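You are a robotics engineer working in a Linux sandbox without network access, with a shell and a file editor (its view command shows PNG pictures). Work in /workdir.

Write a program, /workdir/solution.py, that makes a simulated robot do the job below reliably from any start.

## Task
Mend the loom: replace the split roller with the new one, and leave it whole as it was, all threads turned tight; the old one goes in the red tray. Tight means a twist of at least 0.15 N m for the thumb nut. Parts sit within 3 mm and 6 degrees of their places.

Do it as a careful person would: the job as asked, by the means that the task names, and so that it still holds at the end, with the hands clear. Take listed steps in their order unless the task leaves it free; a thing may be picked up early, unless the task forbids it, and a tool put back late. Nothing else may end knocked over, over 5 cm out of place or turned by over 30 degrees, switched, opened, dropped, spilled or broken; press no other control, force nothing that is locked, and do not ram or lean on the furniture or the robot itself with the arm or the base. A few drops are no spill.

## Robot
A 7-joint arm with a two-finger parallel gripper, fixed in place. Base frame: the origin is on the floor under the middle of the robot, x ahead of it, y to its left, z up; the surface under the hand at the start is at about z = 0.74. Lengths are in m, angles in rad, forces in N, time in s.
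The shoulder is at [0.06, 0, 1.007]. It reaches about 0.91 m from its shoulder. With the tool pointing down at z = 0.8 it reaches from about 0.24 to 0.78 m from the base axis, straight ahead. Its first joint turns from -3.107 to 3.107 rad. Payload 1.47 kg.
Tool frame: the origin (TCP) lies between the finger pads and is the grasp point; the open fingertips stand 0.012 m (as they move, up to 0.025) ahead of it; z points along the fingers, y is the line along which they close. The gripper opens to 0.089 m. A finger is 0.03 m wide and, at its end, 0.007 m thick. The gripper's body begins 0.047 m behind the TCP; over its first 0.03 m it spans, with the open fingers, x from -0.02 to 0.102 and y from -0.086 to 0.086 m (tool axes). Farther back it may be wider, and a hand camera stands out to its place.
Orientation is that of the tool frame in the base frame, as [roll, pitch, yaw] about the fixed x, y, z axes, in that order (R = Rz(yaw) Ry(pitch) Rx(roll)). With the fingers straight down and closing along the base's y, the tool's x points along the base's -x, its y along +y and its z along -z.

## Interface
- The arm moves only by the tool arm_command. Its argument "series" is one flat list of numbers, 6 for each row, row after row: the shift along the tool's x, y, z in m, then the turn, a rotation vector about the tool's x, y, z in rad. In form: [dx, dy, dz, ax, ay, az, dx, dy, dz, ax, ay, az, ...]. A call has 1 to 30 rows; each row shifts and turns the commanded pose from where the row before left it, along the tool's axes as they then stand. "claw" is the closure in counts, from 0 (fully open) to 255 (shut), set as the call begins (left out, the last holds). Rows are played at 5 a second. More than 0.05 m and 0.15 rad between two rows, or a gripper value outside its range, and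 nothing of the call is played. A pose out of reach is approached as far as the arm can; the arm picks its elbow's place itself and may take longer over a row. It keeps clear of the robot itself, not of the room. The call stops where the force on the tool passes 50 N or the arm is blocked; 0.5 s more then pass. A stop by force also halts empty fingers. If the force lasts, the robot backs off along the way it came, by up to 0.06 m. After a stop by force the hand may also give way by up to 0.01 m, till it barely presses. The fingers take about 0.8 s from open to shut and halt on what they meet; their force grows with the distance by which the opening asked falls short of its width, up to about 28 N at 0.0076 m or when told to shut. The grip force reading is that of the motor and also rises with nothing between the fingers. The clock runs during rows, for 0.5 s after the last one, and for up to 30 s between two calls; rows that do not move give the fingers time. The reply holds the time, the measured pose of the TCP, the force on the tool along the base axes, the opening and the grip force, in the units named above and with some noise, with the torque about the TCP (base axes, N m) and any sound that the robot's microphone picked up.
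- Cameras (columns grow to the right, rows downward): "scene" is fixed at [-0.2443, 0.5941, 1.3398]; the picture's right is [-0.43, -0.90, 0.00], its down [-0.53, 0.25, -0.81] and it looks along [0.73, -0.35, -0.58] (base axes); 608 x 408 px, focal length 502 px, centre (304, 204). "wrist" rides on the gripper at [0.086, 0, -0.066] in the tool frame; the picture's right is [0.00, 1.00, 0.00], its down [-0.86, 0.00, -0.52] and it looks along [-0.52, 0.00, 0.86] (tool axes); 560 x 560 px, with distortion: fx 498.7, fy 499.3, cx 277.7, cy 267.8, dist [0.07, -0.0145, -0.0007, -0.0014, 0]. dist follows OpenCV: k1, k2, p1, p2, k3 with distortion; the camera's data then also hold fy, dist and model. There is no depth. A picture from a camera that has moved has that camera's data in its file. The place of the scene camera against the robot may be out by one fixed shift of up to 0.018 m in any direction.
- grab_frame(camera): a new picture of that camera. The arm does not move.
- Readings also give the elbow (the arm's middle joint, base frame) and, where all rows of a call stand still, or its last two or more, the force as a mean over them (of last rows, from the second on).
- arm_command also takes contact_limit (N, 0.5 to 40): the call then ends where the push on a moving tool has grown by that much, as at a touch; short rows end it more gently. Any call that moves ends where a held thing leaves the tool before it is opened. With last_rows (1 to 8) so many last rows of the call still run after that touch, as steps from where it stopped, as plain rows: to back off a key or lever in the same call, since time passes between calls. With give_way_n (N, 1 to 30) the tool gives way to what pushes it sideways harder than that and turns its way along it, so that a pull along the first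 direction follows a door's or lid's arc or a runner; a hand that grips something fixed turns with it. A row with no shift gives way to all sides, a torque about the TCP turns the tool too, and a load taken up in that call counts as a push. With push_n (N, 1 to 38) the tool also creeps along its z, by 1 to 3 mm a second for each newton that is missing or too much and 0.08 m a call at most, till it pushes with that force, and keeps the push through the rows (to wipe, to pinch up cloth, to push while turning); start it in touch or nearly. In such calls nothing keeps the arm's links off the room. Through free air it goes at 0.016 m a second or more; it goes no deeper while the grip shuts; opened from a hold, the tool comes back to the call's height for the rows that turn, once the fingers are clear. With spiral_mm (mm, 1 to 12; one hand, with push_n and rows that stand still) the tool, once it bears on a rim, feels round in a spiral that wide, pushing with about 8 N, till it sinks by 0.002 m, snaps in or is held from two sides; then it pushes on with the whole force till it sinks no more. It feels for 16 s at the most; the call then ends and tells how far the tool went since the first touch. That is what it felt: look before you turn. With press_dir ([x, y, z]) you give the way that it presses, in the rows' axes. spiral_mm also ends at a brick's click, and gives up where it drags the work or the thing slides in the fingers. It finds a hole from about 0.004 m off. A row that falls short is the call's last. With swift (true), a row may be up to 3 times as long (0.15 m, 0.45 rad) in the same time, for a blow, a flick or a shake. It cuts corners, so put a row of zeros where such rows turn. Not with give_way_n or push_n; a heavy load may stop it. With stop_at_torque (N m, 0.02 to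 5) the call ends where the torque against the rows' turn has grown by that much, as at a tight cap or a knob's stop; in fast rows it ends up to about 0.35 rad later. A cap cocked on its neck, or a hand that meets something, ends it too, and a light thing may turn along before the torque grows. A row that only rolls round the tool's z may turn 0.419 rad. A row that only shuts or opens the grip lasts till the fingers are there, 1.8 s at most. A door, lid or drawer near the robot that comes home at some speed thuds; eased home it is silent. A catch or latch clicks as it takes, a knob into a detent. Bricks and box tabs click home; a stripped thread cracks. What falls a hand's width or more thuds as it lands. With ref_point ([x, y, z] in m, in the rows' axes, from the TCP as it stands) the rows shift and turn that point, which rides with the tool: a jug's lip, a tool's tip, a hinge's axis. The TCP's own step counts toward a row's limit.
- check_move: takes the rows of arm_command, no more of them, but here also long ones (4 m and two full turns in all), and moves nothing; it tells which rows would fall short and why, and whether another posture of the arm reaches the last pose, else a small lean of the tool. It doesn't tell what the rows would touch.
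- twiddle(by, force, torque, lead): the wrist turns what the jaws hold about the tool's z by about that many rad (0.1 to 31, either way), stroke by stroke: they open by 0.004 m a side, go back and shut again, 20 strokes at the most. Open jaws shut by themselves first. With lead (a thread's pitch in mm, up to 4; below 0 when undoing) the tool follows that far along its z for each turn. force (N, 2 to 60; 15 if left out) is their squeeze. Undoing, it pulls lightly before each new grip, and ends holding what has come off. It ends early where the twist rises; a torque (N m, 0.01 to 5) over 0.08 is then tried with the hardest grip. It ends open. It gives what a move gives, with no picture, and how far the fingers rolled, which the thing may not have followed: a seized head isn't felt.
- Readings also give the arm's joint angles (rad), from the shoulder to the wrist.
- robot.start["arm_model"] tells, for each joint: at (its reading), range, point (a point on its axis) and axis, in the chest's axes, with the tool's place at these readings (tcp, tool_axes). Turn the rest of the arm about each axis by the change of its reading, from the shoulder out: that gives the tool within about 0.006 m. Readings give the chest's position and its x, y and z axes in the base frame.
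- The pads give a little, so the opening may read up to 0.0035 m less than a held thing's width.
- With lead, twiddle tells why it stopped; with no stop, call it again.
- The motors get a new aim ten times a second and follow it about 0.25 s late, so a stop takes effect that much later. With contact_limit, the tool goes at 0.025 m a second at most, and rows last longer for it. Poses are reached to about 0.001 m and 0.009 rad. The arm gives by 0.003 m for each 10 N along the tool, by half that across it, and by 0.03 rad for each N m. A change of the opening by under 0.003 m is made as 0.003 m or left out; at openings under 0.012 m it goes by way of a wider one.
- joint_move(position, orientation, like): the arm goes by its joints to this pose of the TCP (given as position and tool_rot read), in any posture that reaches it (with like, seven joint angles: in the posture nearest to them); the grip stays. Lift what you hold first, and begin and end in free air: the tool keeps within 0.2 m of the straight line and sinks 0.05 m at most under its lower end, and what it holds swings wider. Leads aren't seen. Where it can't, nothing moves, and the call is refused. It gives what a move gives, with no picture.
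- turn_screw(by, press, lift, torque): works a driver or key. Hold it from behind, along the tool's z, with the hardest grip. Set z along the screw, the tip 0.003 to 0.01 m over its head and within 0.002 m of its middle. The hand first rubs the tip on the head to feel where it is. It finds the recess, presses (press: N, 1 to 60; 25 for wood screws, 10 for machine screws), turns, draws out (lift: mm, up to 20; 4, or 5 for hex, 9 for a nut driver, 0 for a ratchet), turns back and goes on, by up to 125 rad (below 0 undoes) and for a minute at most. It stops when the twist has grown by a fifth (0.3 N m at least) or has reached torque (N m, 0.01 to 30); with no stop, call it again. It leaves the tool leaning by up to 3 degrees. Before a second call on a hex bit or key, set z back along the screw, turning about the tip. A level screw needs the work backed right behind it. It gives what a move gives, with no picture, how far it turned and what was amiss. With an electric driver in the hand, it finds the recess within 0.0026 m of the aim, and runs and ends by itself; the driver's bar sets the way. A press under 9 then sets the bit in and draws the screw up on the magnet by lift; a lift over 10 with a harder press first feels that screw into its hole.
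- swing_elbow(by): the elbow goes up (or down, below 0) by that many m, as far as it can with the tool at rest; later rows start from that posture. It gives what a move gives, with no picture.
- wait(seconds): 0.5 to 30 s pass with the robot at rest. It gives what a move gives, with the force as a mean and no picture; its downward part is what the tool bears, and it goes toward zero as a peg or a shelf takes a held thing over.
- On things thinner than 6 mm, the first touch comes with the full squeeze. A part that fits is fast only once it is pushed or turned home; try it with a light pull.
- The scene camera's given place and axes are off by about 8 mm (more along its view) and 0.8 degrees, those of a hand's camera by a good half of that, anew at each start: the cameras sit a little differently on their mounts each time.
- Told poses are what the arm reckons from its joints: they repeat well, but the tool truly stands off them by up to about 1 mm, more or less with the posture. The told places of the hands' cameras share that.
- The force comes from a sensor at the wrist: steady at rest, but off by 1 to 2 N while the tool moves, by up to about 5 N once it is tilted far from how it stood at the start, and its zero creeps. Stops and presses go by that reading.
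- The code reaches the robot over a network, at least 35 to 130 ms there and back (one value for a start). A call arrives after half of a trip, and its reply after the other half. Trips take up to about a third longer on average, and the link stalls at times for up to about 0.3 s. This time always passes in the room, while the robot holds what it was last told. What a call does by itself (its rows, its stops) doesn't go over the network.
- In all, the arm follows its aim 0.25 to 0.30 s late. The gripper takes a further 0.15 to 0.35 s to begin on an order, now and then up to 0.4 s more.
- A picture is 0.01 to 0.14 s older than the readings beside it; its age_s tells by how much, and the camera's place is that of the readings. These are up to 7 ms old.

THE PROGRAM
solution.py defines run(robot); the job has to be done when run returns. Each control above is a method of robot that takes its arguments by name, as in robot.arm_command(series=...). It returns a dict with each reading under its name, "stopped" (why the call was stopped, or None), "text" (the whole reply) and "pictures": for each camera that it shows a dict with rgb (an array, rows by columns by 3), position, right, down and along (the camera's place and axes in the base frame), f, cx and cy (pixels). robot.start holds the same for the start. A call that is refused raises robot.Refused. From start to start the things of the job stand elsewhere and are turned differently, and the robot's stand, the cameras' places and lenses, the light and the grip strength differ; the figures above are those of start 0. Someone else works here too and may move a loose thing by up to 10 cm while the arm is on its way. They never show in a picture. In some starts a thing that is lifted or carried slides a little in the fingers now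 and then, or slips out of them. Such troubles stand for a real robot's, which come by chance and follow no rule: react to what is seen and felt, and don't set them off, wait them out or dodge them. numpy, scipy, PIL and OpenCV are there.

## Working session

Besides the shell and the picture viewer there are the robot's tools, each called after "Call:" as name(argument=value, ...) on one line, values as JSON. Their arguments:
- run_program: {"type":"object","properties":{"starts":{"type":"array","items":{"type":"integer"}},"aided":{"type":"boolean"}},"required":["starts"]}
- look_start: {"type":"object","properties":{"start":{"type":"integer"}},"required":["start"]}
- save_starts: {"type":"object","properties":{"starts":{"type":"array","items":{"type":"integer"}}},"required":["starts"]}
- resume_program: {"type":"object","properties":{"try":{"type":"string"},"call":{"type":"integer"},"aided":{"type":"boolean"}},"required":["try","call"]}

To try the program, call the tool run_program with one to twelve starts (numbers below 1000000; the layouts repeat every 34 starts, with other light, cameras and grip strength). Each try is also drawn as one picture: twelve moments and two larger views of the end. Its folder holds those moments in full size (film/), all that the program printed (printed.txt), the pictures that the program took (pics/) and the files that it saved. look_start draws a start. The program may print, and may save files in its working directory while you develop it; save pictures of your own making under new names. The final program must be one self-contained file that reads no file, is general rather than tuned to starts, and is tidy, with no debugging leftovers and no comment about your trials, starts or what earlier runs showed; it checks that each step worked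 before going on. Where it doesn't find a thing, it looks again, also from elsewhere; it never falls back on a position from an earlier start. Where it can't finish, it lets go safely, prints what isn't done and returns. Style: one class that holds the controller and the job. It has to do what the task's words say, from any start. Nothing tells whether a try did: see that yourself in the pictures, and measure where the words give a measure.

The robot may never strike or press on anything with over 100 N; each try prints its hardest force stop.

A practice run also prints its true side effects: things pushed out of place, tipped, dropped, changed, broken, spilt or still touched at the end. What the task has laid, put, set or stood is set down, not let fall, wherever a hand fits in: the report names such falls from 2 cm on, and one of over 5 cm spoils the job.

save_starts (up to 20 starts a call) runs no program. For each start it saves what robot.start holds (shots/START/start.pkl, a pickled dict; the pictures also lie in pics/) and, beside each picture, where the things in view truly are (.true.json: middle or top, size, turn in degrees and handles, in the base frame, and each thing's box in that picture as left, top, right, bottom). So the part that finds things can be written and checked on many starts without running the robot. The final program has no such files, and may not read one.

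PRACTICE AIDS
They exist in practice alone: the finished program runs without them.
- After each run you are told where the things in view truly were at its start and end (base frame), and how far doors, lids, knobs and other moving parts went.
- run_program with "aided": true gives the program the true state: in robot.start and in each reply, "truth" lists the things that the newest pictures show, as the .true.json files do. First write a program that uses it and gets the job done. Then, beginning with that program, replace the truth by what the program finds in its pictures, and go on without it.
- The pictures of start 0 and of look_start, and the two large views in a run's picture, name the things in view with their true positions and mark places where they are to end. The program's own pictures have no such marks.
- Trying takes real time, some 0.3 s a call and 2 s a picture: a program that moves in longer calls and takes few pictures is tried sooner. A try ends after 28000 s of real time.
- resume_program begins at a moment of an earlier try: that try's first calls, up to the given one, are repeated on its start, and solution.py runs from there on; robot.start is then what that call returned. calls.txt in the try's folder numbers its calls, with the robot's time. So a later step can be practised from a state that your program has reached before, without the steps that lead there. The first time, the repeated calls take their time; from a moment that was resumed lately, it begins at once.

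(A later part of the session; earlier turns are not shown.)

```bash
cd /workdir; grep -v "      \. \|snap\|colour_share\|> sits\|> check_grip\|> plan\|> stroke_for\|> has_ring\|> darkness\|> held_by" runs/014_start0/log.txt | cut -c1-190 | head -230
```

```text
[0 0s]  > survey
[7 11s]     fit [2] bar 1 0.44 moved [ 0.4  1.7  0.   0.   0.  -3.2] err [-1.1  3.1  0. ]
[7 11s]     fit [2] frame 9 0.39 moved [ 0.9  0.3 -5.8  0.   0.  -3. ] err [ 132.  -130.    -5.3]
[7 11s]     fit [2] frame 9 0.61 moved [ 0.6  0.8 -5.4  0.   0.  -0.8] err [-0.3  3.9 -4.9]
[7 11s]     fit [2] bar 1 0.49 moved [ 1.3  0.6  0.   0.   0.  -0.8] err [0.6 2.  0. ]
[7 11s]     fit [2] frame 9 0.61 moved [-2.   0.1 -5.4  0.   0.  -3.2] err [-0.3  3.9 -4.9]
[7 11s]     fit [2] frame 9 0.42 moved [-1.8  0.1 -5.2  0.   0.   0. ] err [-133.   136.9   -4.7]
[7 11s]    = darkness -0.14497375
[7 11s]    = darkness 0.27376032
[15 28s]     fit [1, 2, 3, 4, 5, 6, 7] frame 9 0.62 moved [ 2.1 -1.6  0.3  0.   0.   3.3] err [0.  1.2 0.8]
[15 28s]     fit [1, 2, 3] board 1 0.61 moved [-21.2 -13.7   0.    0.    0.   -0.1] err [0.4 1.8 0.3]
[15 28s]     fit [1] tray 1 0.58 moved [ 0.4 -2.6  3.2  0.   0.   0.5] err [1.1 1.6 3.5]
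[15 28s]     fit [1] tray 1 0.41 moved [0.3 1.4 2.2 0.  0.  0.3] err [16.3 16.8  2.5]
[15 28s]     fit [1] tray 1 0.42 moved [ 0.3 -7.   2.3  0.   0.   0.1] err [-7.8 -7.3  2.6]
[15 28s]     fit [1] tray 1 0.36 moved [-7.6 -1.3 -0.   0.   0.  -1.1] err [ 17.8 -16.8   0.3]
[15 28s]     fit [1] roller 1 0.27 moved [ 0.5 -0.4 -0.1  4.5 -0.   3.2] err [ 86.6 137.6 -26.8]
[15 28s]     fit [1] roller 1 0.28 moved [-1.8  1.3  0.2  8.1 -0.   4.3] err [ 92.8 123.9 -26.5]
[15 28s]     fit [1] roller 1 0.31 moved [ 0.3 -2.1  0.3 16.9  0.  -4. ] err [121.8 134.4 -26.4]
[15 28s]     fit [1] roller 1 0.26 moved [-0.7 -2.2 -0.7  2.2  0.   6.3] err [184.7  44.1 -27.4]
[15 28s]     fit [2] roller 1 0.26 moved [ -0.3  -3.5  -0.7   3.8   0.  -46.3] err [135.9  33.4 -27.4]
[15 28s]     fit [2] roller 1 0.24 moved [-0.4  2.   0.8  4.4 -0.   2.2] err [148.3  20.7 -25.9]
[15 28s]     fit [2] roller 1 0.29 moved [ 0.8 -0.5 -0.5 -1.5  0.  -2.8] err [ 83.  142.2 -27.2]
[15 28s]     fit [2] roller 1 0.26 moved [ -0.2   4.8   0.5   5.   -0.  -48.3] err [117.8  51.1 -26.2]
[15 28s]     fit [3] roller 1 0.84 moved [ 0.8  1.8  2.6 14.6  0.  17.8] err [0.3 1.8 2.9]
[15 28s]    = has_ring True
[15 28s]     fit [3] roller 1 0.26 moved [ -1.6  -4.9   1.1   3.1   0.  -51.8] err [126.1  43.  -25.6]
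[15 28s]     fit [3] roller 1 0.28 moved [ 0.6 -1.1  1.8  3.2 -0.   2.1] err [144.3  30.8 -24.9]
[15 28s]     fit [3] roller 1 0.25 moved [ -0.7  -7.2   1.5  10.1  -0.  -52.5] err [116.4  52.7 -25.2]
[15 28s] STEP 1 take_off thumb nut
[15 28s]  > unscrew thumb nut
[15 28s]    = stroke_for (0, 4.71238898038469)
[18 45s]     fit [8] frame 9 0.63 moved [ 0.1  0.1  0.   0.   0.  -0.7] err [0.1 1.2 0.8]
[63 128s]    = held_by_thread False
[64 129s]  > set_down
[67 136s]     fit [9] nut 1 0.6 moved [ 0.2  1.2  0.   0.   0.  -0. ] err [-0.3  1.2  0.3]
[67 136s]    = check_grip 0.0012313163105719632
[77 149s]  > let_go
[80 152s]     fit [10] nut 1 0.73 moved [-0.1 -0.5  0.   0.   0.  -0. ] err [-0.2  0.9  0.3]
[80 152s] STEP 2 take_off thumb nut
[80 152s]  > unscrew thumb nut
[80 152s]    = stroke_for (0, 4.71238898038469)
[83 157s]     fit [11] frame 8 0.61 moved [-0.6  0.3  0.   0.   0.  -1.2] err [-0.1  0.8  0.9]
[126 235s]    = held_by_thread False
[127 236s]  > set_down
[131 245s]     fit [12] nut 1 0.58 moved [ 0.4  2.6 -0.  -0.   0.  -0. ] err [1.3 0.7 1.6]
[131 245s]     fit [12] nut 1 0.69 moved [ 0.1  0.4 -0.1 40.9 -0.   0. ] err [1.3 0.6 1.5]
[131 245s]    = check_grip 0.0030307901207303157
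[141 257s]  > let_go
[144 260s]     fit [13] nut 1 0.64 moved [-0.2 -1.8 -0.   0.   0.  -0. ] err [0.8 1.  0.3]
[144 260s] STEP 3 take_off spring bar
[144 260s]  > pick spring bar
[144 260s]    plan 0.0 [ 0.   0.  27.3  0.   0.   0. ] 0.032 spin 0.0 cpu 0.1
[147 265s]     fit [14] frame 7 0.56 moved [-0.  -0.1  0.1  0.   0.  -0.2] err [-0.2  0.8  1. ]
[151 272s]  > set_down
[154 277s]     fit [15] bar 1 0.56 moved [ 0.4  0.6  0.5  4.   0.  -1.2] err [-0.5  1.2  0.6]
[154 277s]    = check_grip 0.000882326842597377
[164 289s]  > let_go
[167 292s]     fit [16] bar 1 0.64 moved [-0.4 -0.5  0.2  0.  -0.  -2.7] err [-0.6  0.9  0.5]
[167 292s] STEP 4 scrap split roller
[169 298s]     fit [17] tray 1 0.38 moved [-0.1  2.1  0.1  0.   0.  -1.5] err [-0.4  0.   3.5]
[169 298s]  > stand_clear
[170 298s]  > relocate tray
[170 298s]  > find tray
[172 300s]     fit [18] tray 1 0.54 moved [-0.   0.2  0.   0.   0.   0.4] err [0.1 1.  0.5]
[172 300s]     fit [18] tray 1 0.37 moved [-0.  -4.2  0.8  0.   0.   0.5] err [-8.8 -7.9  1.3]
[172 300s]     fit [18] tray 1 0.37 moved [-0.   0.6  0.6  0.   0.   0.3] err [14.8 15.7  1. ]
[172 300s]     fit [18] tray 1 0.26 moved [ -4.1  -0.8  -0.7   0.    0.  -17.4] err [ 14.2 -13.2  -0.3]
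[174 304s]     fit [19] tray 1 0.49 moved [-0.  -0.3 -0.3  0.   0.  -0.6] err [0.3 1.2 0.2]
[176 306s]     fit [20] tray 1 0.51 moved [0.1 0.2 0.  0.  0.  0.1] err [0.1 1.1 0.2]
[176 306s]  > pick split roller
[176 306s]    plan 0.0 [ 0.   0.  15.7  0.   0.   0. ] 0.044 spin 0.0 cpu 0.1
[179 310s]     fit [21] frame 6 0.5 moved [-0.3 -0.3 -0.1  0.   0.   1.4] err [-0.6  0.7  0.8]
[185 320s]  > set_down
[188 324s]     fit [22] roller 1 0.64 moved [ 0.4  1.2 -0.1 10.8 -0.  -0.5] err [ 0.5  1.2 -0.1]
[188 324s]    = check_grip 0.0012832642260663962
[198 337s]  > let_go
[201 340s]     fit [23] roller 1 0.68 moved [-0.8 -0.8  0.2 11.4 -0.  -3.1] err [-0.1  1.1  0.5]
[201 340s] STEP 5 put_in new roller
[201 340s]  > pick new roller
[203 345s]     fit [24] roller 1 0.87 moved [-1.1 -0.7  0.2 11.6  0.   4.1] err [-0.8  1.1  3.1]
[203 345s]    plan 0.0 [ 0.   0.  15.7  0.   0.   0. ] 0.044 spin 0.0 cpu 0.1
[206 348s]     fit [25] roller 1 0.74 moved [ 0.4  0.6 -1.9 -9.  -0.   0.3] err [-0.5  1.8  1.2]
[210 355s]  > insert
[213 360s]     fit [26] roller 1 0.58 moved [ 0.4 -0.5 -1.  -7.6  0.  -0.2] err [0.2 0.7 0.6]
[213 360s]    = check_grip 0.0012251194285022677
[213 360s]     fit [26] frame 5 0.49 moved [-0.3  0.1 -0.1  0.   0.  -0.9] err [0.3 1.  0.8]
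[225 378s]  > let_go
[228 381s]     fit [27] frame 5 0.48 moved [-0.1  0.1 -0.1  0.   0.   0.3] err [0.3 1.2 0.6]
[228 381s]     fit [27] roller 1 0.68 moved [-0.3  0.3  0.9 13.7 -0.  -3.9] err [-0.   1.6  1. ]
[228 381s]    = sits True
[228 381s] STEP 6 put_in spring bar
[228 381s]  > pick spring bar
[228 381s]    plan 0.0 [ 0.   0.  27.3  0.   0.   0. ] 0.032 spin 0.0 cpu 0.0
[231 386s]     fit [28] bar 1 0.67 moved [-0.1  0.2 -0.1 -0.   0.   0.4] err [-0.8  1.   0.4]
[236 393s]  > insert
[237 395s]  ! insert the spring bar slipped out of the fingers
[237 395s]  > stand_clear
[238 395s]  > relocate spring bar
[240 399s]     fit [29] frame 6 0.62 moved [-0.1 -0.2  0.1  0.   0.  -0.3] err [0.1 1.1 0.7]
[240 399s]     fit [29] bar 1 0.19 moved [ -1.6   0.7   1.  -32.9   0.    3.9] err [167.   15.3  63.2]
[240 399s]    = sits False
[240 399s]  > find spring bar
[242 402s]     fit [30] bar 1 0.7 moved [0.6 0.3 1.  0.  0.  6.2] err [-0.2  0.9  1.1]
[242 402s]     fit [30] bar 1 0.41 moved [-0.2 -0.   0.5  0.   0.   8.3] err [-12.6 -10.4   0.7]
[242 402s]     fit [30] bar 1 0.36 moved [0.7 0.7 0.5 0.  0.  8.1] err [11.6 11.7  0.7]
[244 406s]     fit [31] bar 1 0.64 moved [-0.1  0.1 -0.4  0.   0.   1.8] err [-0.3  0.9  0.8]
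[244 406s]  > pick spring bar
[244 406s]    plan 0.0 [ 0.   0.  27.3  0.   0.   0. ] 0.032 spin 0.0 cpu 0.0
[247 411s]     fit [32] bar 1 0.64 moved [-0.1 -0.  -0.2  0.   0.   0.4] err [-0.4  0.8  0.6]
[252 417s]  > insert
[255 422s]     fit [33] bar 1 0.47 moved [ 0.5  1.3 -0.6 -0.6  0.  -0.9] err [ 0.2  1.3 -0.3]
[255 422s]    = check_grip 0.0015344557049006495
[255 422s]     fit [33] frame 6 0.66 moved [ 0.   0.2 -0.1  0.   0.   0.4] err [0.3 1.2 0.6]
[268 439s]  > let_go
[271 442s]     fit [34] frame 6 0.61 moved [ 0.  -0.2 -0.   0.   0.  -0.3] err [0.2 1.1 0.6]
[271 442s]     fit [34] bar 1 0.46 moved [-0.8 -0.1  0.4  4.9 -0.  -1.2] err [-0.2  0.9  0.5]
[271 442s]    = sits True
[271 442s] STEP 7 fasten thumb nut
[271 442s]    = stroke_for (0, 4.71238898038469)
[271 442s]  > pick thumb nut
[271 442s]    plan 0.0 [ 0.   0.  28.3  0.   0.   0. ] 0.041 spin 0.0 cpu 0.1
[274 447s]     fit [35] nut 1 0.67 moved [ 0.2 -0.  -0.   0.  -0.  -0. ] err [0.7 0.9 0.2]
[282 457s]  > start_thread thumb nut
[282 457s]  > insert
[286 466s]     fit [36] nut 1 0.59 moved [0.3 1.  0.  0.  0.  0. ] err [-0.8  0.9  0.1]
[286 466s]    = check_grip 0.001093580032671071
[286 466s]     fit [36] frame 7 0.52 moved [-1.5 -0.   0.   0.   0.  -1.6] err [-0.9  2.1  0.6]
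[307 493s]    = held_by_thread True
[311 500s]  > tighten thumb nut
[366 588s]  > let_go
[369 591s]     fit [37] frame 8 0.51 moved [-0.1 -0.5 -0.   0.   0.   2.4] err [-0.3  0.8  0.6]
[369 591s]     fit [37] nut 1 0.68 moved [-0.2  0.1 -0.3 -5.6  0.  -0. ] err [-0.   1.3 -0.1]
[369 591s]    = sits True
[369 591s] STEP 8 fasten thumb nut
[369 591s]    = stroke_for (0, 4.71238898038469)
[369 591s]  > pick thumb nut
[369 591s]    plan 0.0 [ 0.   0.  28.3  0.   0.   0. ] 0.041 spin -0.0 cpu 0.1
[372 595s]     fit [38] nut 1 0.72 moved [-0.1 -0.1 -0.   0.   0.   0. ] err [-0.4  1.   0.3]
[376 601s]  > start_thread thumb nut
[376 601s]  > insert
[379 608s]     fit [39] nut 1 0.65 moved [ 0.4  1.5 -0.  -0.   0.   0. ] err [-1.2  1.5  0.5]
[379 608s]     fit [39] nut 1 0.68 moved [ 0.1  0.4  0.2 22.8 -0.   0. ] err [-1.3  1.6  0.7]
[379 608s]    = check_grip 0.001928444127381901
[379 608s]  ! insert the thumb nut has slid in the fingers
[379 608s]  ! start_thread the thumb nut has slid in the fingers
[379 608s]  > stand_clear
[380 609s]  > set_down
[383 616s]     fit [40] nut 1 0.59 moved [ 0. -0.  0. -0. -0. -0.] err [0.7 0.9 0.4]
[383 616s]    = check_grip 1.6142867285898706e-05
[393 628s]  > let_go
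[396 631s]     fit [41] nut 1 0.73 moved [-0.6 -1.4 -0.   0.  -0.  -0. ] err [-0.2  1.2  0.3]
[397 632s]    = stroke_for (0, 4.71238898038469)
[397 632s]  > pick thumb nut
[397 632s]    plan 0.0 [ 0.   0.  28.3  0.   0.   0. ] 0.041 spin 0.0 cpu 0.1
[400 634s]     fit [42] nut 1 0.73 moved [ 0.1 -0.  -0.  -0.   0.   0. ] err [-0.2  1.1  0.3]
[409 644s]  > start_thread thumb nut
[409 644s]  > insert
[412 651s]     fit [43] nut 1 0.64 moved [ 0.4  1.   0.   0.  -0.  -0. ] err [-1.1  1.   0.6]
[412 651s]    = check_grip 0.0010720238133952668
[412 651s]     fit [43] frame 8 0.52 moved [ 0.5 -0.2 -0.1  0.   0.   2.3] err [-0.1  0.3  0.5]
[433 678s]    = held_by_thread True
[437 684s]  > tighten thumb nut
[496 773s]  > let_go
[499 776s]     fit [44] frame 9 0.55 moved [-1.   0.1  0.   0.   0.  -7.7] err [-0.8  1.1  0.5]
[499 776s]     fit [44] nut 1 0.67 moved [-0.4  0.  -0.1 -1.  -0.  -0. ] err [-0.2  0.8 -0.1]
[499 776s]    = sits True
[499 776s] STEP 9 fasten thumb nut
[499 776s]    = stroke_for (0, 4.71238898038469)
[502 779s]     fit [45] frame 9 0.61 moved [-0.  -0.2 -0.   0.   0.   0.6] err [-0.9  0.9  0.5]
[506 785s]  > tighten thumb nut
[526 803s]  > let_go
[529 806s]     fit [46] frame 9 0.61 moved [-0.   0.1 -0.   0.   0.   0.2] err [0.1 1.  0.4]
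[529 806s]     fit [46] nut 1 0.73 moved [-0.   0.1 -0.  -5.2 -0.   0. ] err [ 0.   1.3 -0.1]
[529 806s]    = sits True
[529 806s] STEP 10 fasten thumb nut
[529 806s]    = stroke_for (0, 4.71238898038469)
[532 809s]     fit [47] frame 9 0.58 moved [-0.  -0.2  0.   0.   0.  -0.8] err [-0.   0.9  0.5]
[535 814s]  > tighten thumb nut
[553 830s]  > let_go
[556 833s]     fit [48] frame 9 0.63 moved [-0.1  0.   0.   0.   0.  -0.8] err [-1.1  1.   0.5]
[556 833s]     fit [48] nut 1 0.63 moved [ 0.1 -0.1 -0.4 -2.5 -0.   0. ] err [-0.8  0.5 -0.4]
[556 833s]    = sits True
[556 833s] STEP 11 inspect
[558 836s]     fit [49] frame 9 0.56 moved [ 0.4 -0.1 -0.1  0.   0.   1.4] err [-0.8  0.6  0.4]
[558 836s]     fit [49] roller 1 0.63 moved [-0.1 -0.1 -0.1  6.9  0.  -0.7] err [-0.7  0.3 -0.1]
[558 836s]    = sits True
[558 836s]     fit [49] bar 1 0.45 moved [ 0.7 -0.1  0.1  0.6  0.   0.6] err [-0.4  0.2  0. ]
[558 836s]    = sits True
[558 836s]     fit [49] nut 1 0.74 moved [-0.  -0.1 -0.2 -5.7 -0.  -0. ] err [-0.   0.  -0.3]
[558 836s]    = sits True
[558 836s]     fit [49] nut 1 0.84 moved [-0.  -0.2 -0.4 -7.  -0.  -0. ] err [-0.8  0.3 -0.5]
[558 836s]    = sits True
[560 838s]     fit [50] roller 1 0.8 moved [-0.1  0.1  1.7 -4.  -0.  -3.9] err [-0.7  0.9  1.9]
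[560 838s]    = has_ring True
[560 838s]     fit [50] roller 1 0.29 moved [-1.2 -0.2  0.2 -8.7 -0.  -6.1] err [-11.6 -14.5   0.5]
[560 838s]     fit [50] roller 1 0.24 moved [  0.8  -1.2  -0.8 -26.3  -0.   -4.8] err [ 96.8 153.9  -0.6]
[560 838s]     fit [50] roller 1 0.26 moved [-1.4 -1.5 -1.4 -4.3 -0.  12.4] err [ 74.6 158.   -1.2]
[560 838s] END
```

View /workdir/runs/014_start0/film.png

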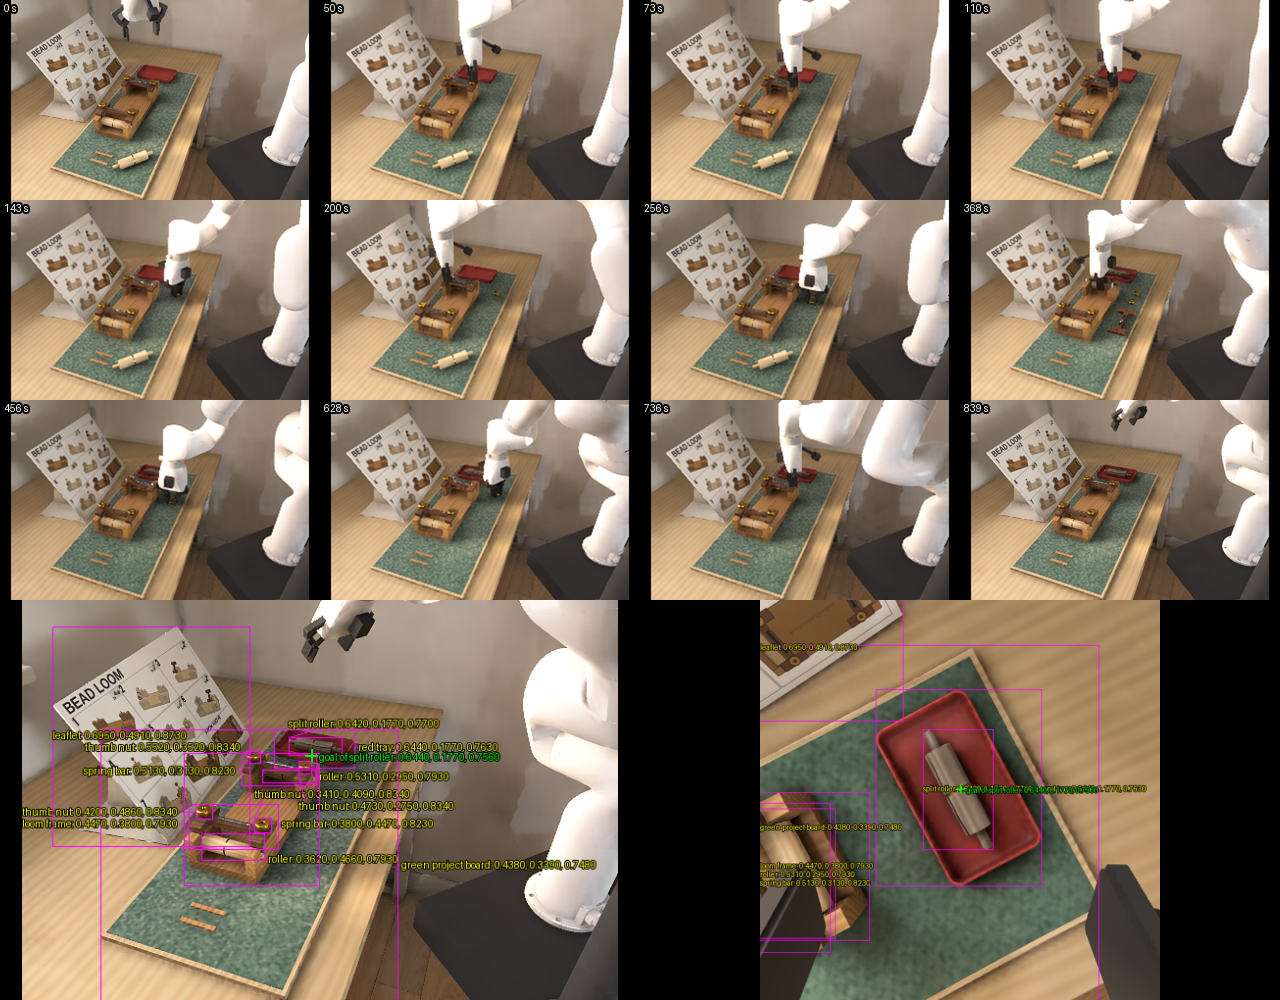

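```bash
cd /workdir && sed -n 1,420p src/main.py
```

```text
"""Mend the loom: swap its split roller for the new one and turn every thumb nut tight.

Each thing is modelled by a few blocks and cylinders. The models are fitted to the edges in the
wrist camera's pictures, and they also serve to choose grasps that are in reach and clear of the rest.
Poses are 4 x 4 matrices in the base frame. A part that can be held has its origin in the middle of
its underside (a roller: on its axis), its length along y, and is gripped along x.
"""
from collections import namedtuple
from itertools import product
from types import SimpleNamespace

import cv2
import numpy as np
from scipy.spatial.transform import Rotation

X, Y, Z = np.eye(3)
MM, DEGREE, FULL_TURN = 0.001, np.pi / 180, 2 * np.pi
SIDES = (-1, 1)
STILL = [0.0] * 6

TABLE = 0.74
BOARD_THICKNESS = 12 * MM
LOOM_HEIGHT = 90 * MM
LEAFLET_LEAN = 27 * DEGREE
BEVEL = 0.2 * MM
LEAD = 1 * MM
THREAD_TURNS = 6
TIGHT = 0.28
FULL_OPENING = 88.9 * MM
CAMERA_TILT = 0.545
HOVER = 60 * MM
ATTEMPTS = 6


class Trouble(Exception):
    """A step did not work."""


def frame(place=(0, 0, 0), axes=np.eye(3)):
    pose = np.eye(4)
    pose[:3, :3], pose[:3, 3] = axes, place
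    return pose


def turn(vector):
    return Rotation.from_rotvec(vector).as_matrix()


def turn_of(axes):
    return Rotation.from_matrix(axes).as_rotvec()


def spin(vector):
    return frame(axes=turn(vector))


def pose_of(row):
    return frame(row[:3], turn(row[3:]))


def row_of(pose):
    return np.r_[pose[:3, 3], turn_of(pose[:3, :3])]


def inverse(pose):
    return frame(-pose[:3, 3] @ pose[:3, :3], pose[:3, :3].T)


def apply(pose, points):
    return np.asarray(points, float) @ pose[:3, :3].T + pose[:3, 3]


def lifted(pose, height):
    return frame(height * Z) @ pose


def unit(vectors):
    return vectors / (np.linalg.norm(vectors, axis=-1, keepdims=True) + 1e-12)


def wrap(angle):
    return (angle + np.pi) % FULL_TURN - np.pi


def heading(vector):
    return np.arctan2(vector[1], vector[0])


def downward(yaw):
    """Axes of a tool that points down with its camera toward yaw."""
    return turn(yaw * Z) @ np.diag([1.0, -1.0, -1.0])


def lookup(image, pixels):
    pixels = np.asarray(pixels, np.float32)
    return cv2.remap(image, pixels[..., 0], pixels[..., 1], cv2.INTER_LINEAR, borderMode=cv2.BORDER_REPLICATE)


# A block, or the cylinder along the given axis that fills it.
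Solid = namedtuple("Solid", "centre half axis")


def block(xs, ys, zs, axis=None):
    low, high = np.sort([xs, ys, zs]).T * MM
    return Solid((low + high) / 2, (high - low) / 2, axis)


def post(radius, zs, x=0, y=0):
    return block((x - radius, x + radius), (y - radius, y + radius), zs, axis=2)


def shaft(radius, ys, z=0):
    return block((-radius, radius), ys, (z - radius, z + radius), axis=1)


def outline(solid, eye, spacing):
    """Points and directions of a solid's edges, and of its contour as seen from eye."""
    half, lines, points, ways = solid.half - BEVEL, [], [], []
    if solid.axis is None:
        lines = [(k, np.roll([0, a, b], k) * half) for k, a, b in product(range(3), SIDES, SIDES)]
    else:
        along, first, second = np.roll(np.eye(3), -solid.axis, axis=0)
        radius = half @ first
        angles = np.linspace(0, FULL_TURN, max(12, int(FULL_TURN * radius / spacing)), endpoint=False)
        spokes = np.outer(np.cos(angles), first) + np.outer(np.sin(angles), second)
        sight = (eye - solid.centre) * (1 - along)
        slant = min(radius / (np.linalg.norm(sight) + 1e-9), 1)
        for side in SIDES:
            points.append(radius * spokes + side * half * along)
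            ways.append(np.cross(along, spokes))
            spoke = slant * unit(sight) + side * np.sqrt(1 - slant ** 2) * np.cross(along, unit(sight))
            lines.append((solid.axis, radius * spoke))
    for k, middle in lines:
        count = int(2 * half[k] / spacing)
        points.append(middle + np.outer((np.arange(count) - (count - 1) / 2) * spacing, np.eye(3)[k]))
        ways.append(np.tile(np.eye(3)[k], (count, 1)))
    return solid.centre + np.vstack(points), np.vstack(ways)


def hides(solid, points, eye):
    """Which of the points lie behind or inside the solid as seen from eye."""
    origin, sight, half = points - solid.centre, eye - points + 1e-9, solid.half - 1.7 * BEVEL
    ends = np.array([-half - origin, half - origin]) / sight
    enter, leave = ends.min(0), ends.max(0)
    if solid.axis is not None:
        plane = np.arange(3) != solid.axis
        origin, sight = origin[:, plane], sight[:, plane]
        square = (sight ** 2).sum(1)
        middle = -(origin * sight).sum(1) / square
        spread = middle ** 2 - ((origin ** 2).sum(1) - half[plane][0] ** 2) / square
        root = np.sign(spread) * np.sqrt(abs(spread))
        enter[:, plane], leave[:, plane] = (middle - root)[:, None], (middle + root)[:, None]
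    return np.maximum(enter.max(1), 0) < np.minimum(leave.min(1), 1)


def distance(solids, points):
    """Signed distance of each point from the nearest of the solids."""
    gaps = []
    for solid in solids:
        offset = abs(points - solid.centre)
        if solid.axis is not None:
            plane = np.arange(3) != solid.axis
            offset[..., plane] = np.linalg.norm(offset[..., plane], axis=-1, keepdims=True) * [1, 0]
        beyond = offset - solid.half
        gaps.append(np.linalg.norm(np.maximum(beyond, 0), axis=-1) + np.minimum(beyond.max(-1), 0))
    return np.min(gaps, axis=0)


def filling(solids, counts):
    """A lattice of points through each solid's bounding block."""
    lattice = np.array(list(product(*(np.linspace(-1, 1, count) for count in counts))))
    return np.vstack([solid.centre + solid.half * lattice for solid in solids])


def finger_reach(opening):
    """How far the fingertips stand ahead of the TCP."""
    return np.interp(opening / MM, [26, 36, 45, 60, 89], [24.8, 24.2, 23.3, 20.8, 12]) * MM


def fingers(opening, reach):
    half, tip = opening / 2 / MM, reach / MM
    return [block((-15, 15), (side * half, side * (half + thickness)), (tip - far, tip - near))
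            for side in SIDES for near, far, thickness in ((0, 20, 7), (20, 42, 13), (42, 52, 24), (52, 75, 38))]


def hand_points(opening, width):
    """Points of the hand, in the tool's frame, while it closes from opening to width."""
    half = opening / 2 / MM + 42
    body = block((-20, 102), (-half, half), (-77, -47))
    return np.vstack([filling(fingers(opening, finger_reach(width)), (5, 3, 4)), filling([body], (11, 11, 2))])


CHEEK = (((64, 114.5), 62), ((114.5, 125.5), 36), ((125.5, 148), 62))
SHAPES = {
    "frame": [block((-148, 148), (-64, 64), (0, 18))]
    + [block(end * np.array(xs), (46 * side, 64 * side), (18, top)) for end, side, (xs, top) in product(SIDES, SIDES, CHEEK)]
    + [post(3, (62, 83), 94 * end, 55 * side) for end, side in product(SIDES, SIDES)],
    "bar": [block((-8, 8), (-44, 44), (0, 12)), shaft(3, (-34, 34), 15)]
    + [block((-32, 32), (44 * side, 66 * side), (0, 12)) for side in SIDES]
    + [post(3.6, (11, 12), 0, 55 * side) for side in SIDES],
    "nut": [post(7, (0, 6.5)), post(12.7, (6.5, 15.5)), post(3, (15, 16))],
    "roller": [shaft(14, (-43.5, 43.5)), shaft(14, (-1.7, 1.7)), shaft(5, (-64, -43.5)), shaft(5, (43.5, 64))],
    "tray": [block((-50, 50), (-85, 85), (0, 4))]
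    + [block((47 * side, 50 * side), (-85, 85), (4, 22)) for side in SIDES]
    + [block((-47, 47), (82 * side, 85 * side), (4, 22)) for side in SIDES],
    "board": [block((-340, 340), (-150, 150), (-12, 0)), block((-334, 334), (-144, 144), (-1, 0))],
}

# level: height of the telling cross-section; red, yellow: ranges of log(R / G) and log(G / B).
Look = namedtuple("Look", "level red yellow")
LOOKS = {
    "bar": Look(11 * MM, (0.18, 0.6), (0.05, 0.6)),
    "nut": Look(11 * MM, (-0.05, 0.7), (0.55, 3)),
    "roller": Look(0, (-0.05, 0.33), (-0.05, 0.6)),
    "tray": Look(21 * MM, (0.55, 3), (-0.3, 0.5)),
    "board": Look(0, (-1, -0.03), (-0.2, 0.6)),
}
# Brightness counts for less than hue in an edge, since shadows and wood grain change mainly the former.
CONTRAST = np.array([[0.3, 0.3, 0.3], [1.0, -1.0, 0.0], [0.4, 0.4, -0.8]], np.float32).T

# level: height of the gripped spot; rest: height of the origin over what the part lies on;
# entry: height over its seat at which the part first meets the loom; depths: how far the fingertips pass the spot.
Handling = namedtuple("Handling", "width level rest entry depths pitches offsets")
HANDLING = {
    "bar": Handling(16 * MM, 6 * MM, 0, 21 * MM, (3.5,), (0, 6), (0,)),
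    "nut": Handling(25 * MM, 11 * MM, 0, 3 * MM, (7.5,), (0, 6, 10, 14, 20), (0,)),
    "roller": Handling(28 * MM, 0, 14 * MM, 35 * MM, (9, 6, 4), (0, 8, -8, 16, -16, 24, 32), (0, -16, 16)),
}
Grip = namedtuple("Grip", "cost pose opening")
# Ways to turn a nut, in degrees: how far the hand leans to gain reach, and the sweep of one stroke.
STROKES = ((0, 270), (6, 135), (10, 135), (14, 135), (14, 90), (20, 90))


class LoomMender:
    """Holds what is known of the scene, and sees, moves and does the job by it."""

    def __init__(self, robot):
        self.robot = robot
        self.reading = robot.start
        self.aim = self.tool()
        self.mount = inverse(self.aim) @ self.told_camera(robot.start["pictures"]["wrist"])
        self.camera_error = np.eye(4)
        arm = robot.start["arm_model"]
        joints, last_axis = np.array(arm["point"]), np.array(arm["axis"][6])
        hand = np.array(arm["tcp"]) - joints[5]
        self.shoulder = joints[1] + robot.start["chest position"]
        self.arm_length = np.linalg.norm(joints[3] - joints[1]) + np.linalg.norm(joints[5] - joints[3])
        self.hand_length, self.hand_offset = abs(hand @ last_axis), np.linalg.norm(np.cross(hand, last_axis))
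        self.parts = []
        self.board = self.loom = self.tray = None
        self.held = self.in_hand = self.grip = None

    # ---------------------------------------------------------------- the scene

    def add(self, name, kind, pose=None, seat=None):
        """Enters a part; one that sits in the loom has a seat, its pose in the loom's frame."""
        pose = pose if seat is None else self.loom.pose @ seat
        part = SimpleNamespace(name=name, kind=kind, pose=pose, seat=seat, home=seat, lost=False, tight=False)
        self.parts.append(part)
        return part

    def others(self, *parts):
        return [other for other in self.parts if other.pose is not None and all(other is not part for part in parts)]

    def assembly(self):
        return [self.loom] + [part for part in self.parts if part.seat is not None]

    def felt(self):
        return self.loom.pose[2, 3] if self.loom else TABLE + BOARD_THICKNESS

    def room(self, points, parts):
        """Least distance, up to 5 cm, of the points from the parts."""
        gap = 0.05
        for part in parts:
            local, solids = apply(inverse(part.pose), points), SHAPES[part.kind]
            extent = np.max([abs(solid.centre) + solid.half for solid in solids], axis=0)
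            near = local[np.all(abs(local) < extent + 0.05, axis=1)]
            gap = min(gap, distance(solids, near).min(initial=gap))
        return gap

    def clearance(self, points, *ignored):
        """Least distance of the points from the things, the table and the leaflet that leans back behind them."""
        to_board = inverse(self.board.pose)
        foot = max([0.17] + [apply(to_board @ part.pose, filling(SHAPES["roller"], (2, 2, 2)))[:, 1].max()
                             for part in self.others(self.held) if part.kind == "roller"])
        height = points[:, 2] - self.felt() + BOARD_THICKNESS
        leaflet = (foot - apply(to_board, points)[:, 1]) * np.cos(LEAFLET_LEAN) + height * np.sin(LEAFLET_LEAN)
        return min(height.min(), leaflet.min(), self.room(points, self.others(*ignored)))

    # ---------------------------------------------------------------- pictures

    def told_camera(self, picture):
        axes = np.array([picture[name] for name in ("right", "down", "along")]).T
        return frame(picture["position"], Rotation.from_matrix(axes).as_matrix())

    def view_of(self, picture):
        told = self.told_camera(picture)
        return SimpleNamespace(rgb=cv2.GaussianBlur(picture["rgb"].astype(np.float32), (0, 0), 0.9), lens=picture,
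                               told=told, tool=told @ inverse(self.mount), opening=self.reading["grip_width"])

    def snap(self):
        return self.view_of(self.robot.grab_frame(camera="wrist")["pictures"]["wrist"])

    def camera(self, view):
        return view.told @ self.camera_error

    def project(self, view, points, camera=None):
        local = apply(inverse(self.camera(view) if camera is None else camera), points)
        x, y = np.moveaxis(local[..., :2] / np.maximum(local[..., 2:], 0.01), -1, 0)
        k1, k2, p1, p2, k3 = view.lens["dist"]
        square = np.minimum(x * x + y * y, 1)
        radial = 1 + square * (k1 + square * (k2 + square * k3))
        column = x * radial + 2 * p1 * x * y + p2 * (square + 2 * x * x)
        row = y * radial + 2 * p2 * x * y + p1 * (square + 2 * y * y)
        return np.stack([column * view.lens["f"] + view.lens["cx"], row * view.lens["fy"] + view.lens["cy"]], -1)

    def in_picture(self, view, pixels):
        return np.all((pixels > 3) & (pixels < np.array(view.rgb.shape[1::-1]) - 4), axis=-1)

    def visible(self, view, points, parts):
        """Which points are in the picture and hidden by neither the parts nor the fingers."""
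        seen = self.in_picture(view, self.project(view, points))
        own = [solid._replace(half=solid.half + 1.5 * MM) for solid in fingers(view.opening, finger_reach(view.opening))]
        for pose, solids in [(part.pose, SHAPES[part.kind]) for part in parts] + [(view.tool, own)]:
            local, eye = apply(inverse(pose), points), apply(inverse(pose), self.camera(view)[:3, 3])
            for solid in solids:
                seen[seen] = ~hides(solid, local[seen], eye)
        return seen

    def edges(self, view, parts):
        """Points and directions of the parts' edges that should show in the picture."""
        eye, points, ways = self.camera(view)[:3, 3], [], []
        for part in parts:
            spacing = {"nut": 1.5, "board": 8}.get(part.kind, 3) * MM
            for solid in SHAPES[part.kind]:
                local, way = outline(solid, apply(inverse(part.pose), eye), spacing)
                points.append(apply(part.pose, local))
                ways.append(way @ part.pose[:3, :3].T)
        points, ways = np.vstack(points), np.vstack(ways)
        keep = self.visible(view, points, parts + self.others(self.board, *parts))
        keep &= abs((ways * unit(points - eye)).sum(1)) < 0.95
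        return points[keep], ways[keep]

    def matches(self, view, points, ways, tolerance, shift):
        """For each edge point: the nearest edge in the picture, its normal, and how good the match is (0 to 1).

        With shift, all points first move together, by up to that many pixels, to where they fit best.
        """
        reach = max(shift, int(2 * tolerance)) + 2
        pixels = self.project(view, points)
        along = unit(self.project(view, points + MM * ways) - pixels)
        across = along[:, ::-1] * [1, -1]
        lines = pixels[:, None] + np.arange(-reach - 2, reach + 3)[:, None] * across[:, None]
        colours = sum(lookup(view.rgb, lines + k * along[:, None]) for k in (-1.5, 0, 1.5)) / 3
        strength = np.linalg.norm((colours[:, 2:] - colours[:, :-2]) @ CONTRAST, axis=2)
        strength /= colours.mean((1, 2))[:, None] + 40
        shifts = [move for move in product(range(-shift, shift + 1), repeat=2) if np.hypot(*move) <= shift]
        shifted = np.rint(across @ np.transpose(shifts)).astype(int)
        scores = np.take_along_axis(strength / (strength + 0.1), shifted + reach + 1, axis=1).sum(0)
        left, middle, right = strength[:, :-2], strength[:, 1:-1], strength[:, 2:]
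        peaks = np.clip((right - left) / np.maximum(4 * middle - 2 * left - 2 * right, 1e-6), -1, 1)
        offsets = np.arange(-reach, reach + 1) + peaks
        quality = (middle >= np.maximum(left, right)) * middle ** 2 / (middle ** 2 + 0.08 ** 2)
        quality = quality * np.exp(-0.5 * ((offsets - shifted[:, [np.argmax(scores)]]) / tolerance) ** 2)
        best = np.arange(len(points)), np.argmax(quality, axis=1)
        return pixels + across * offsets[best][:, None], across, quality[best]

    def fit(self, views, parts, slack, shift=12, camera_slack=STILL):
        """Moves the parts as one body till their edges lie on those in the pictures; returns how well they do.

        slack tells how far off the first part may be along and about its axes, camera_slack the same for the camera.
        """
        pivot, starts, first_error = parts[0].pose, [part.pose for part in parts], self.camera_error
        slack, state = np.r_[slack, camera_slack], np.zeros(12)
        free = np.flatnonzero(slack)

        def motion(state):
            return pivot @ pose_of(state[:6]) @ inverse(pivot)

        def misses(state):
            moved, error = motion(state), first_error @ pose_of(state[6:])
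            return np.concatenate([((self.project(view, apply(moved, points), view.told @ error) - found) * across).sum(1)
                                   for view, points, found, across, _ in pairs])

        for number, tolerance in enumerate((4, 3, 3, 2, 2, 1.5, 1.5, 1.2)):
            sighted = [(view, *self.edges(view, parts)) for view in views]
            pairs = [(view, apply(inverse(motion(state)), points), *self.matches(view, points, ways, tolerance, shift * (number < 2)))
                     for view, points, ways in sighted if len(points) > 20]
            if not pairs:
                return 0.0
            weights = quality = np.concatenate([pair[-1] for pair in pairs])
            miss = misses(state)
            slopes = np.array([misses(state + 1e-5 * np.eye(12)[k]) - miss for k in free]).T * slack[free] / 1e-5
            for _ in range(5):
                weighted = slopes.T * weights / 4
                change = -np.linalg.solve(weighted @ slopes + np.eye(len(free)), weighted @ miss + state[free] / slack[free])
                weights = quality / (1 + (2 * (miss + slopes @ change) / tolerance) ** 2)
            state[free] += change * slack[free]
            self.camera_error = first_error @ pose_of(state[6:])
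            for part, start in zip(parts, starts):
                part.pose = motion(state) @ start
        return quality.mean()

    def coloured(self, rgb, kind):
        logs, look = np.log(rgb + 8), LOOKS[kind]
        red, yellow = logs[..., 0] - logs[..., 1], logs[..., 1] - logs[..., 2]
        return (look.red[0] < red) & (red < look.red[1]) & (look.yellow[0] < yellow) & (yellow < look.yellow[1])

    def colour_share(self, view, part):
        """The share of the part's cross-section that shows in its colour."""
        solids = SHAPES[part.kind]
        local = filling(solids, (6, 6, 1)) * [1, 1, 0] + LOOKS[part.kind].level * Z
        points = apply(part.pose, local[distance(solids, local) < -0.5 * MM])
        points = points[self.visible(view, points, self.others(part, self.board))]
        return self.coloured(lookup(view.rgb, self.project(view, points)[None]), part.kind).mean() if len(points) else 0.0

    def has_ring(self, view, roller):
        """Whether the brass ring, which is poor in blue, shows round the roller's middle."""
        angles = np.linspace(-0.8, 0.8, 11)
        arcs = [np.c_[14 * np.sin(angles), np.full(11, y), 14 * np.cos(angles)] * MM for y in range(-8, 9)]
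```

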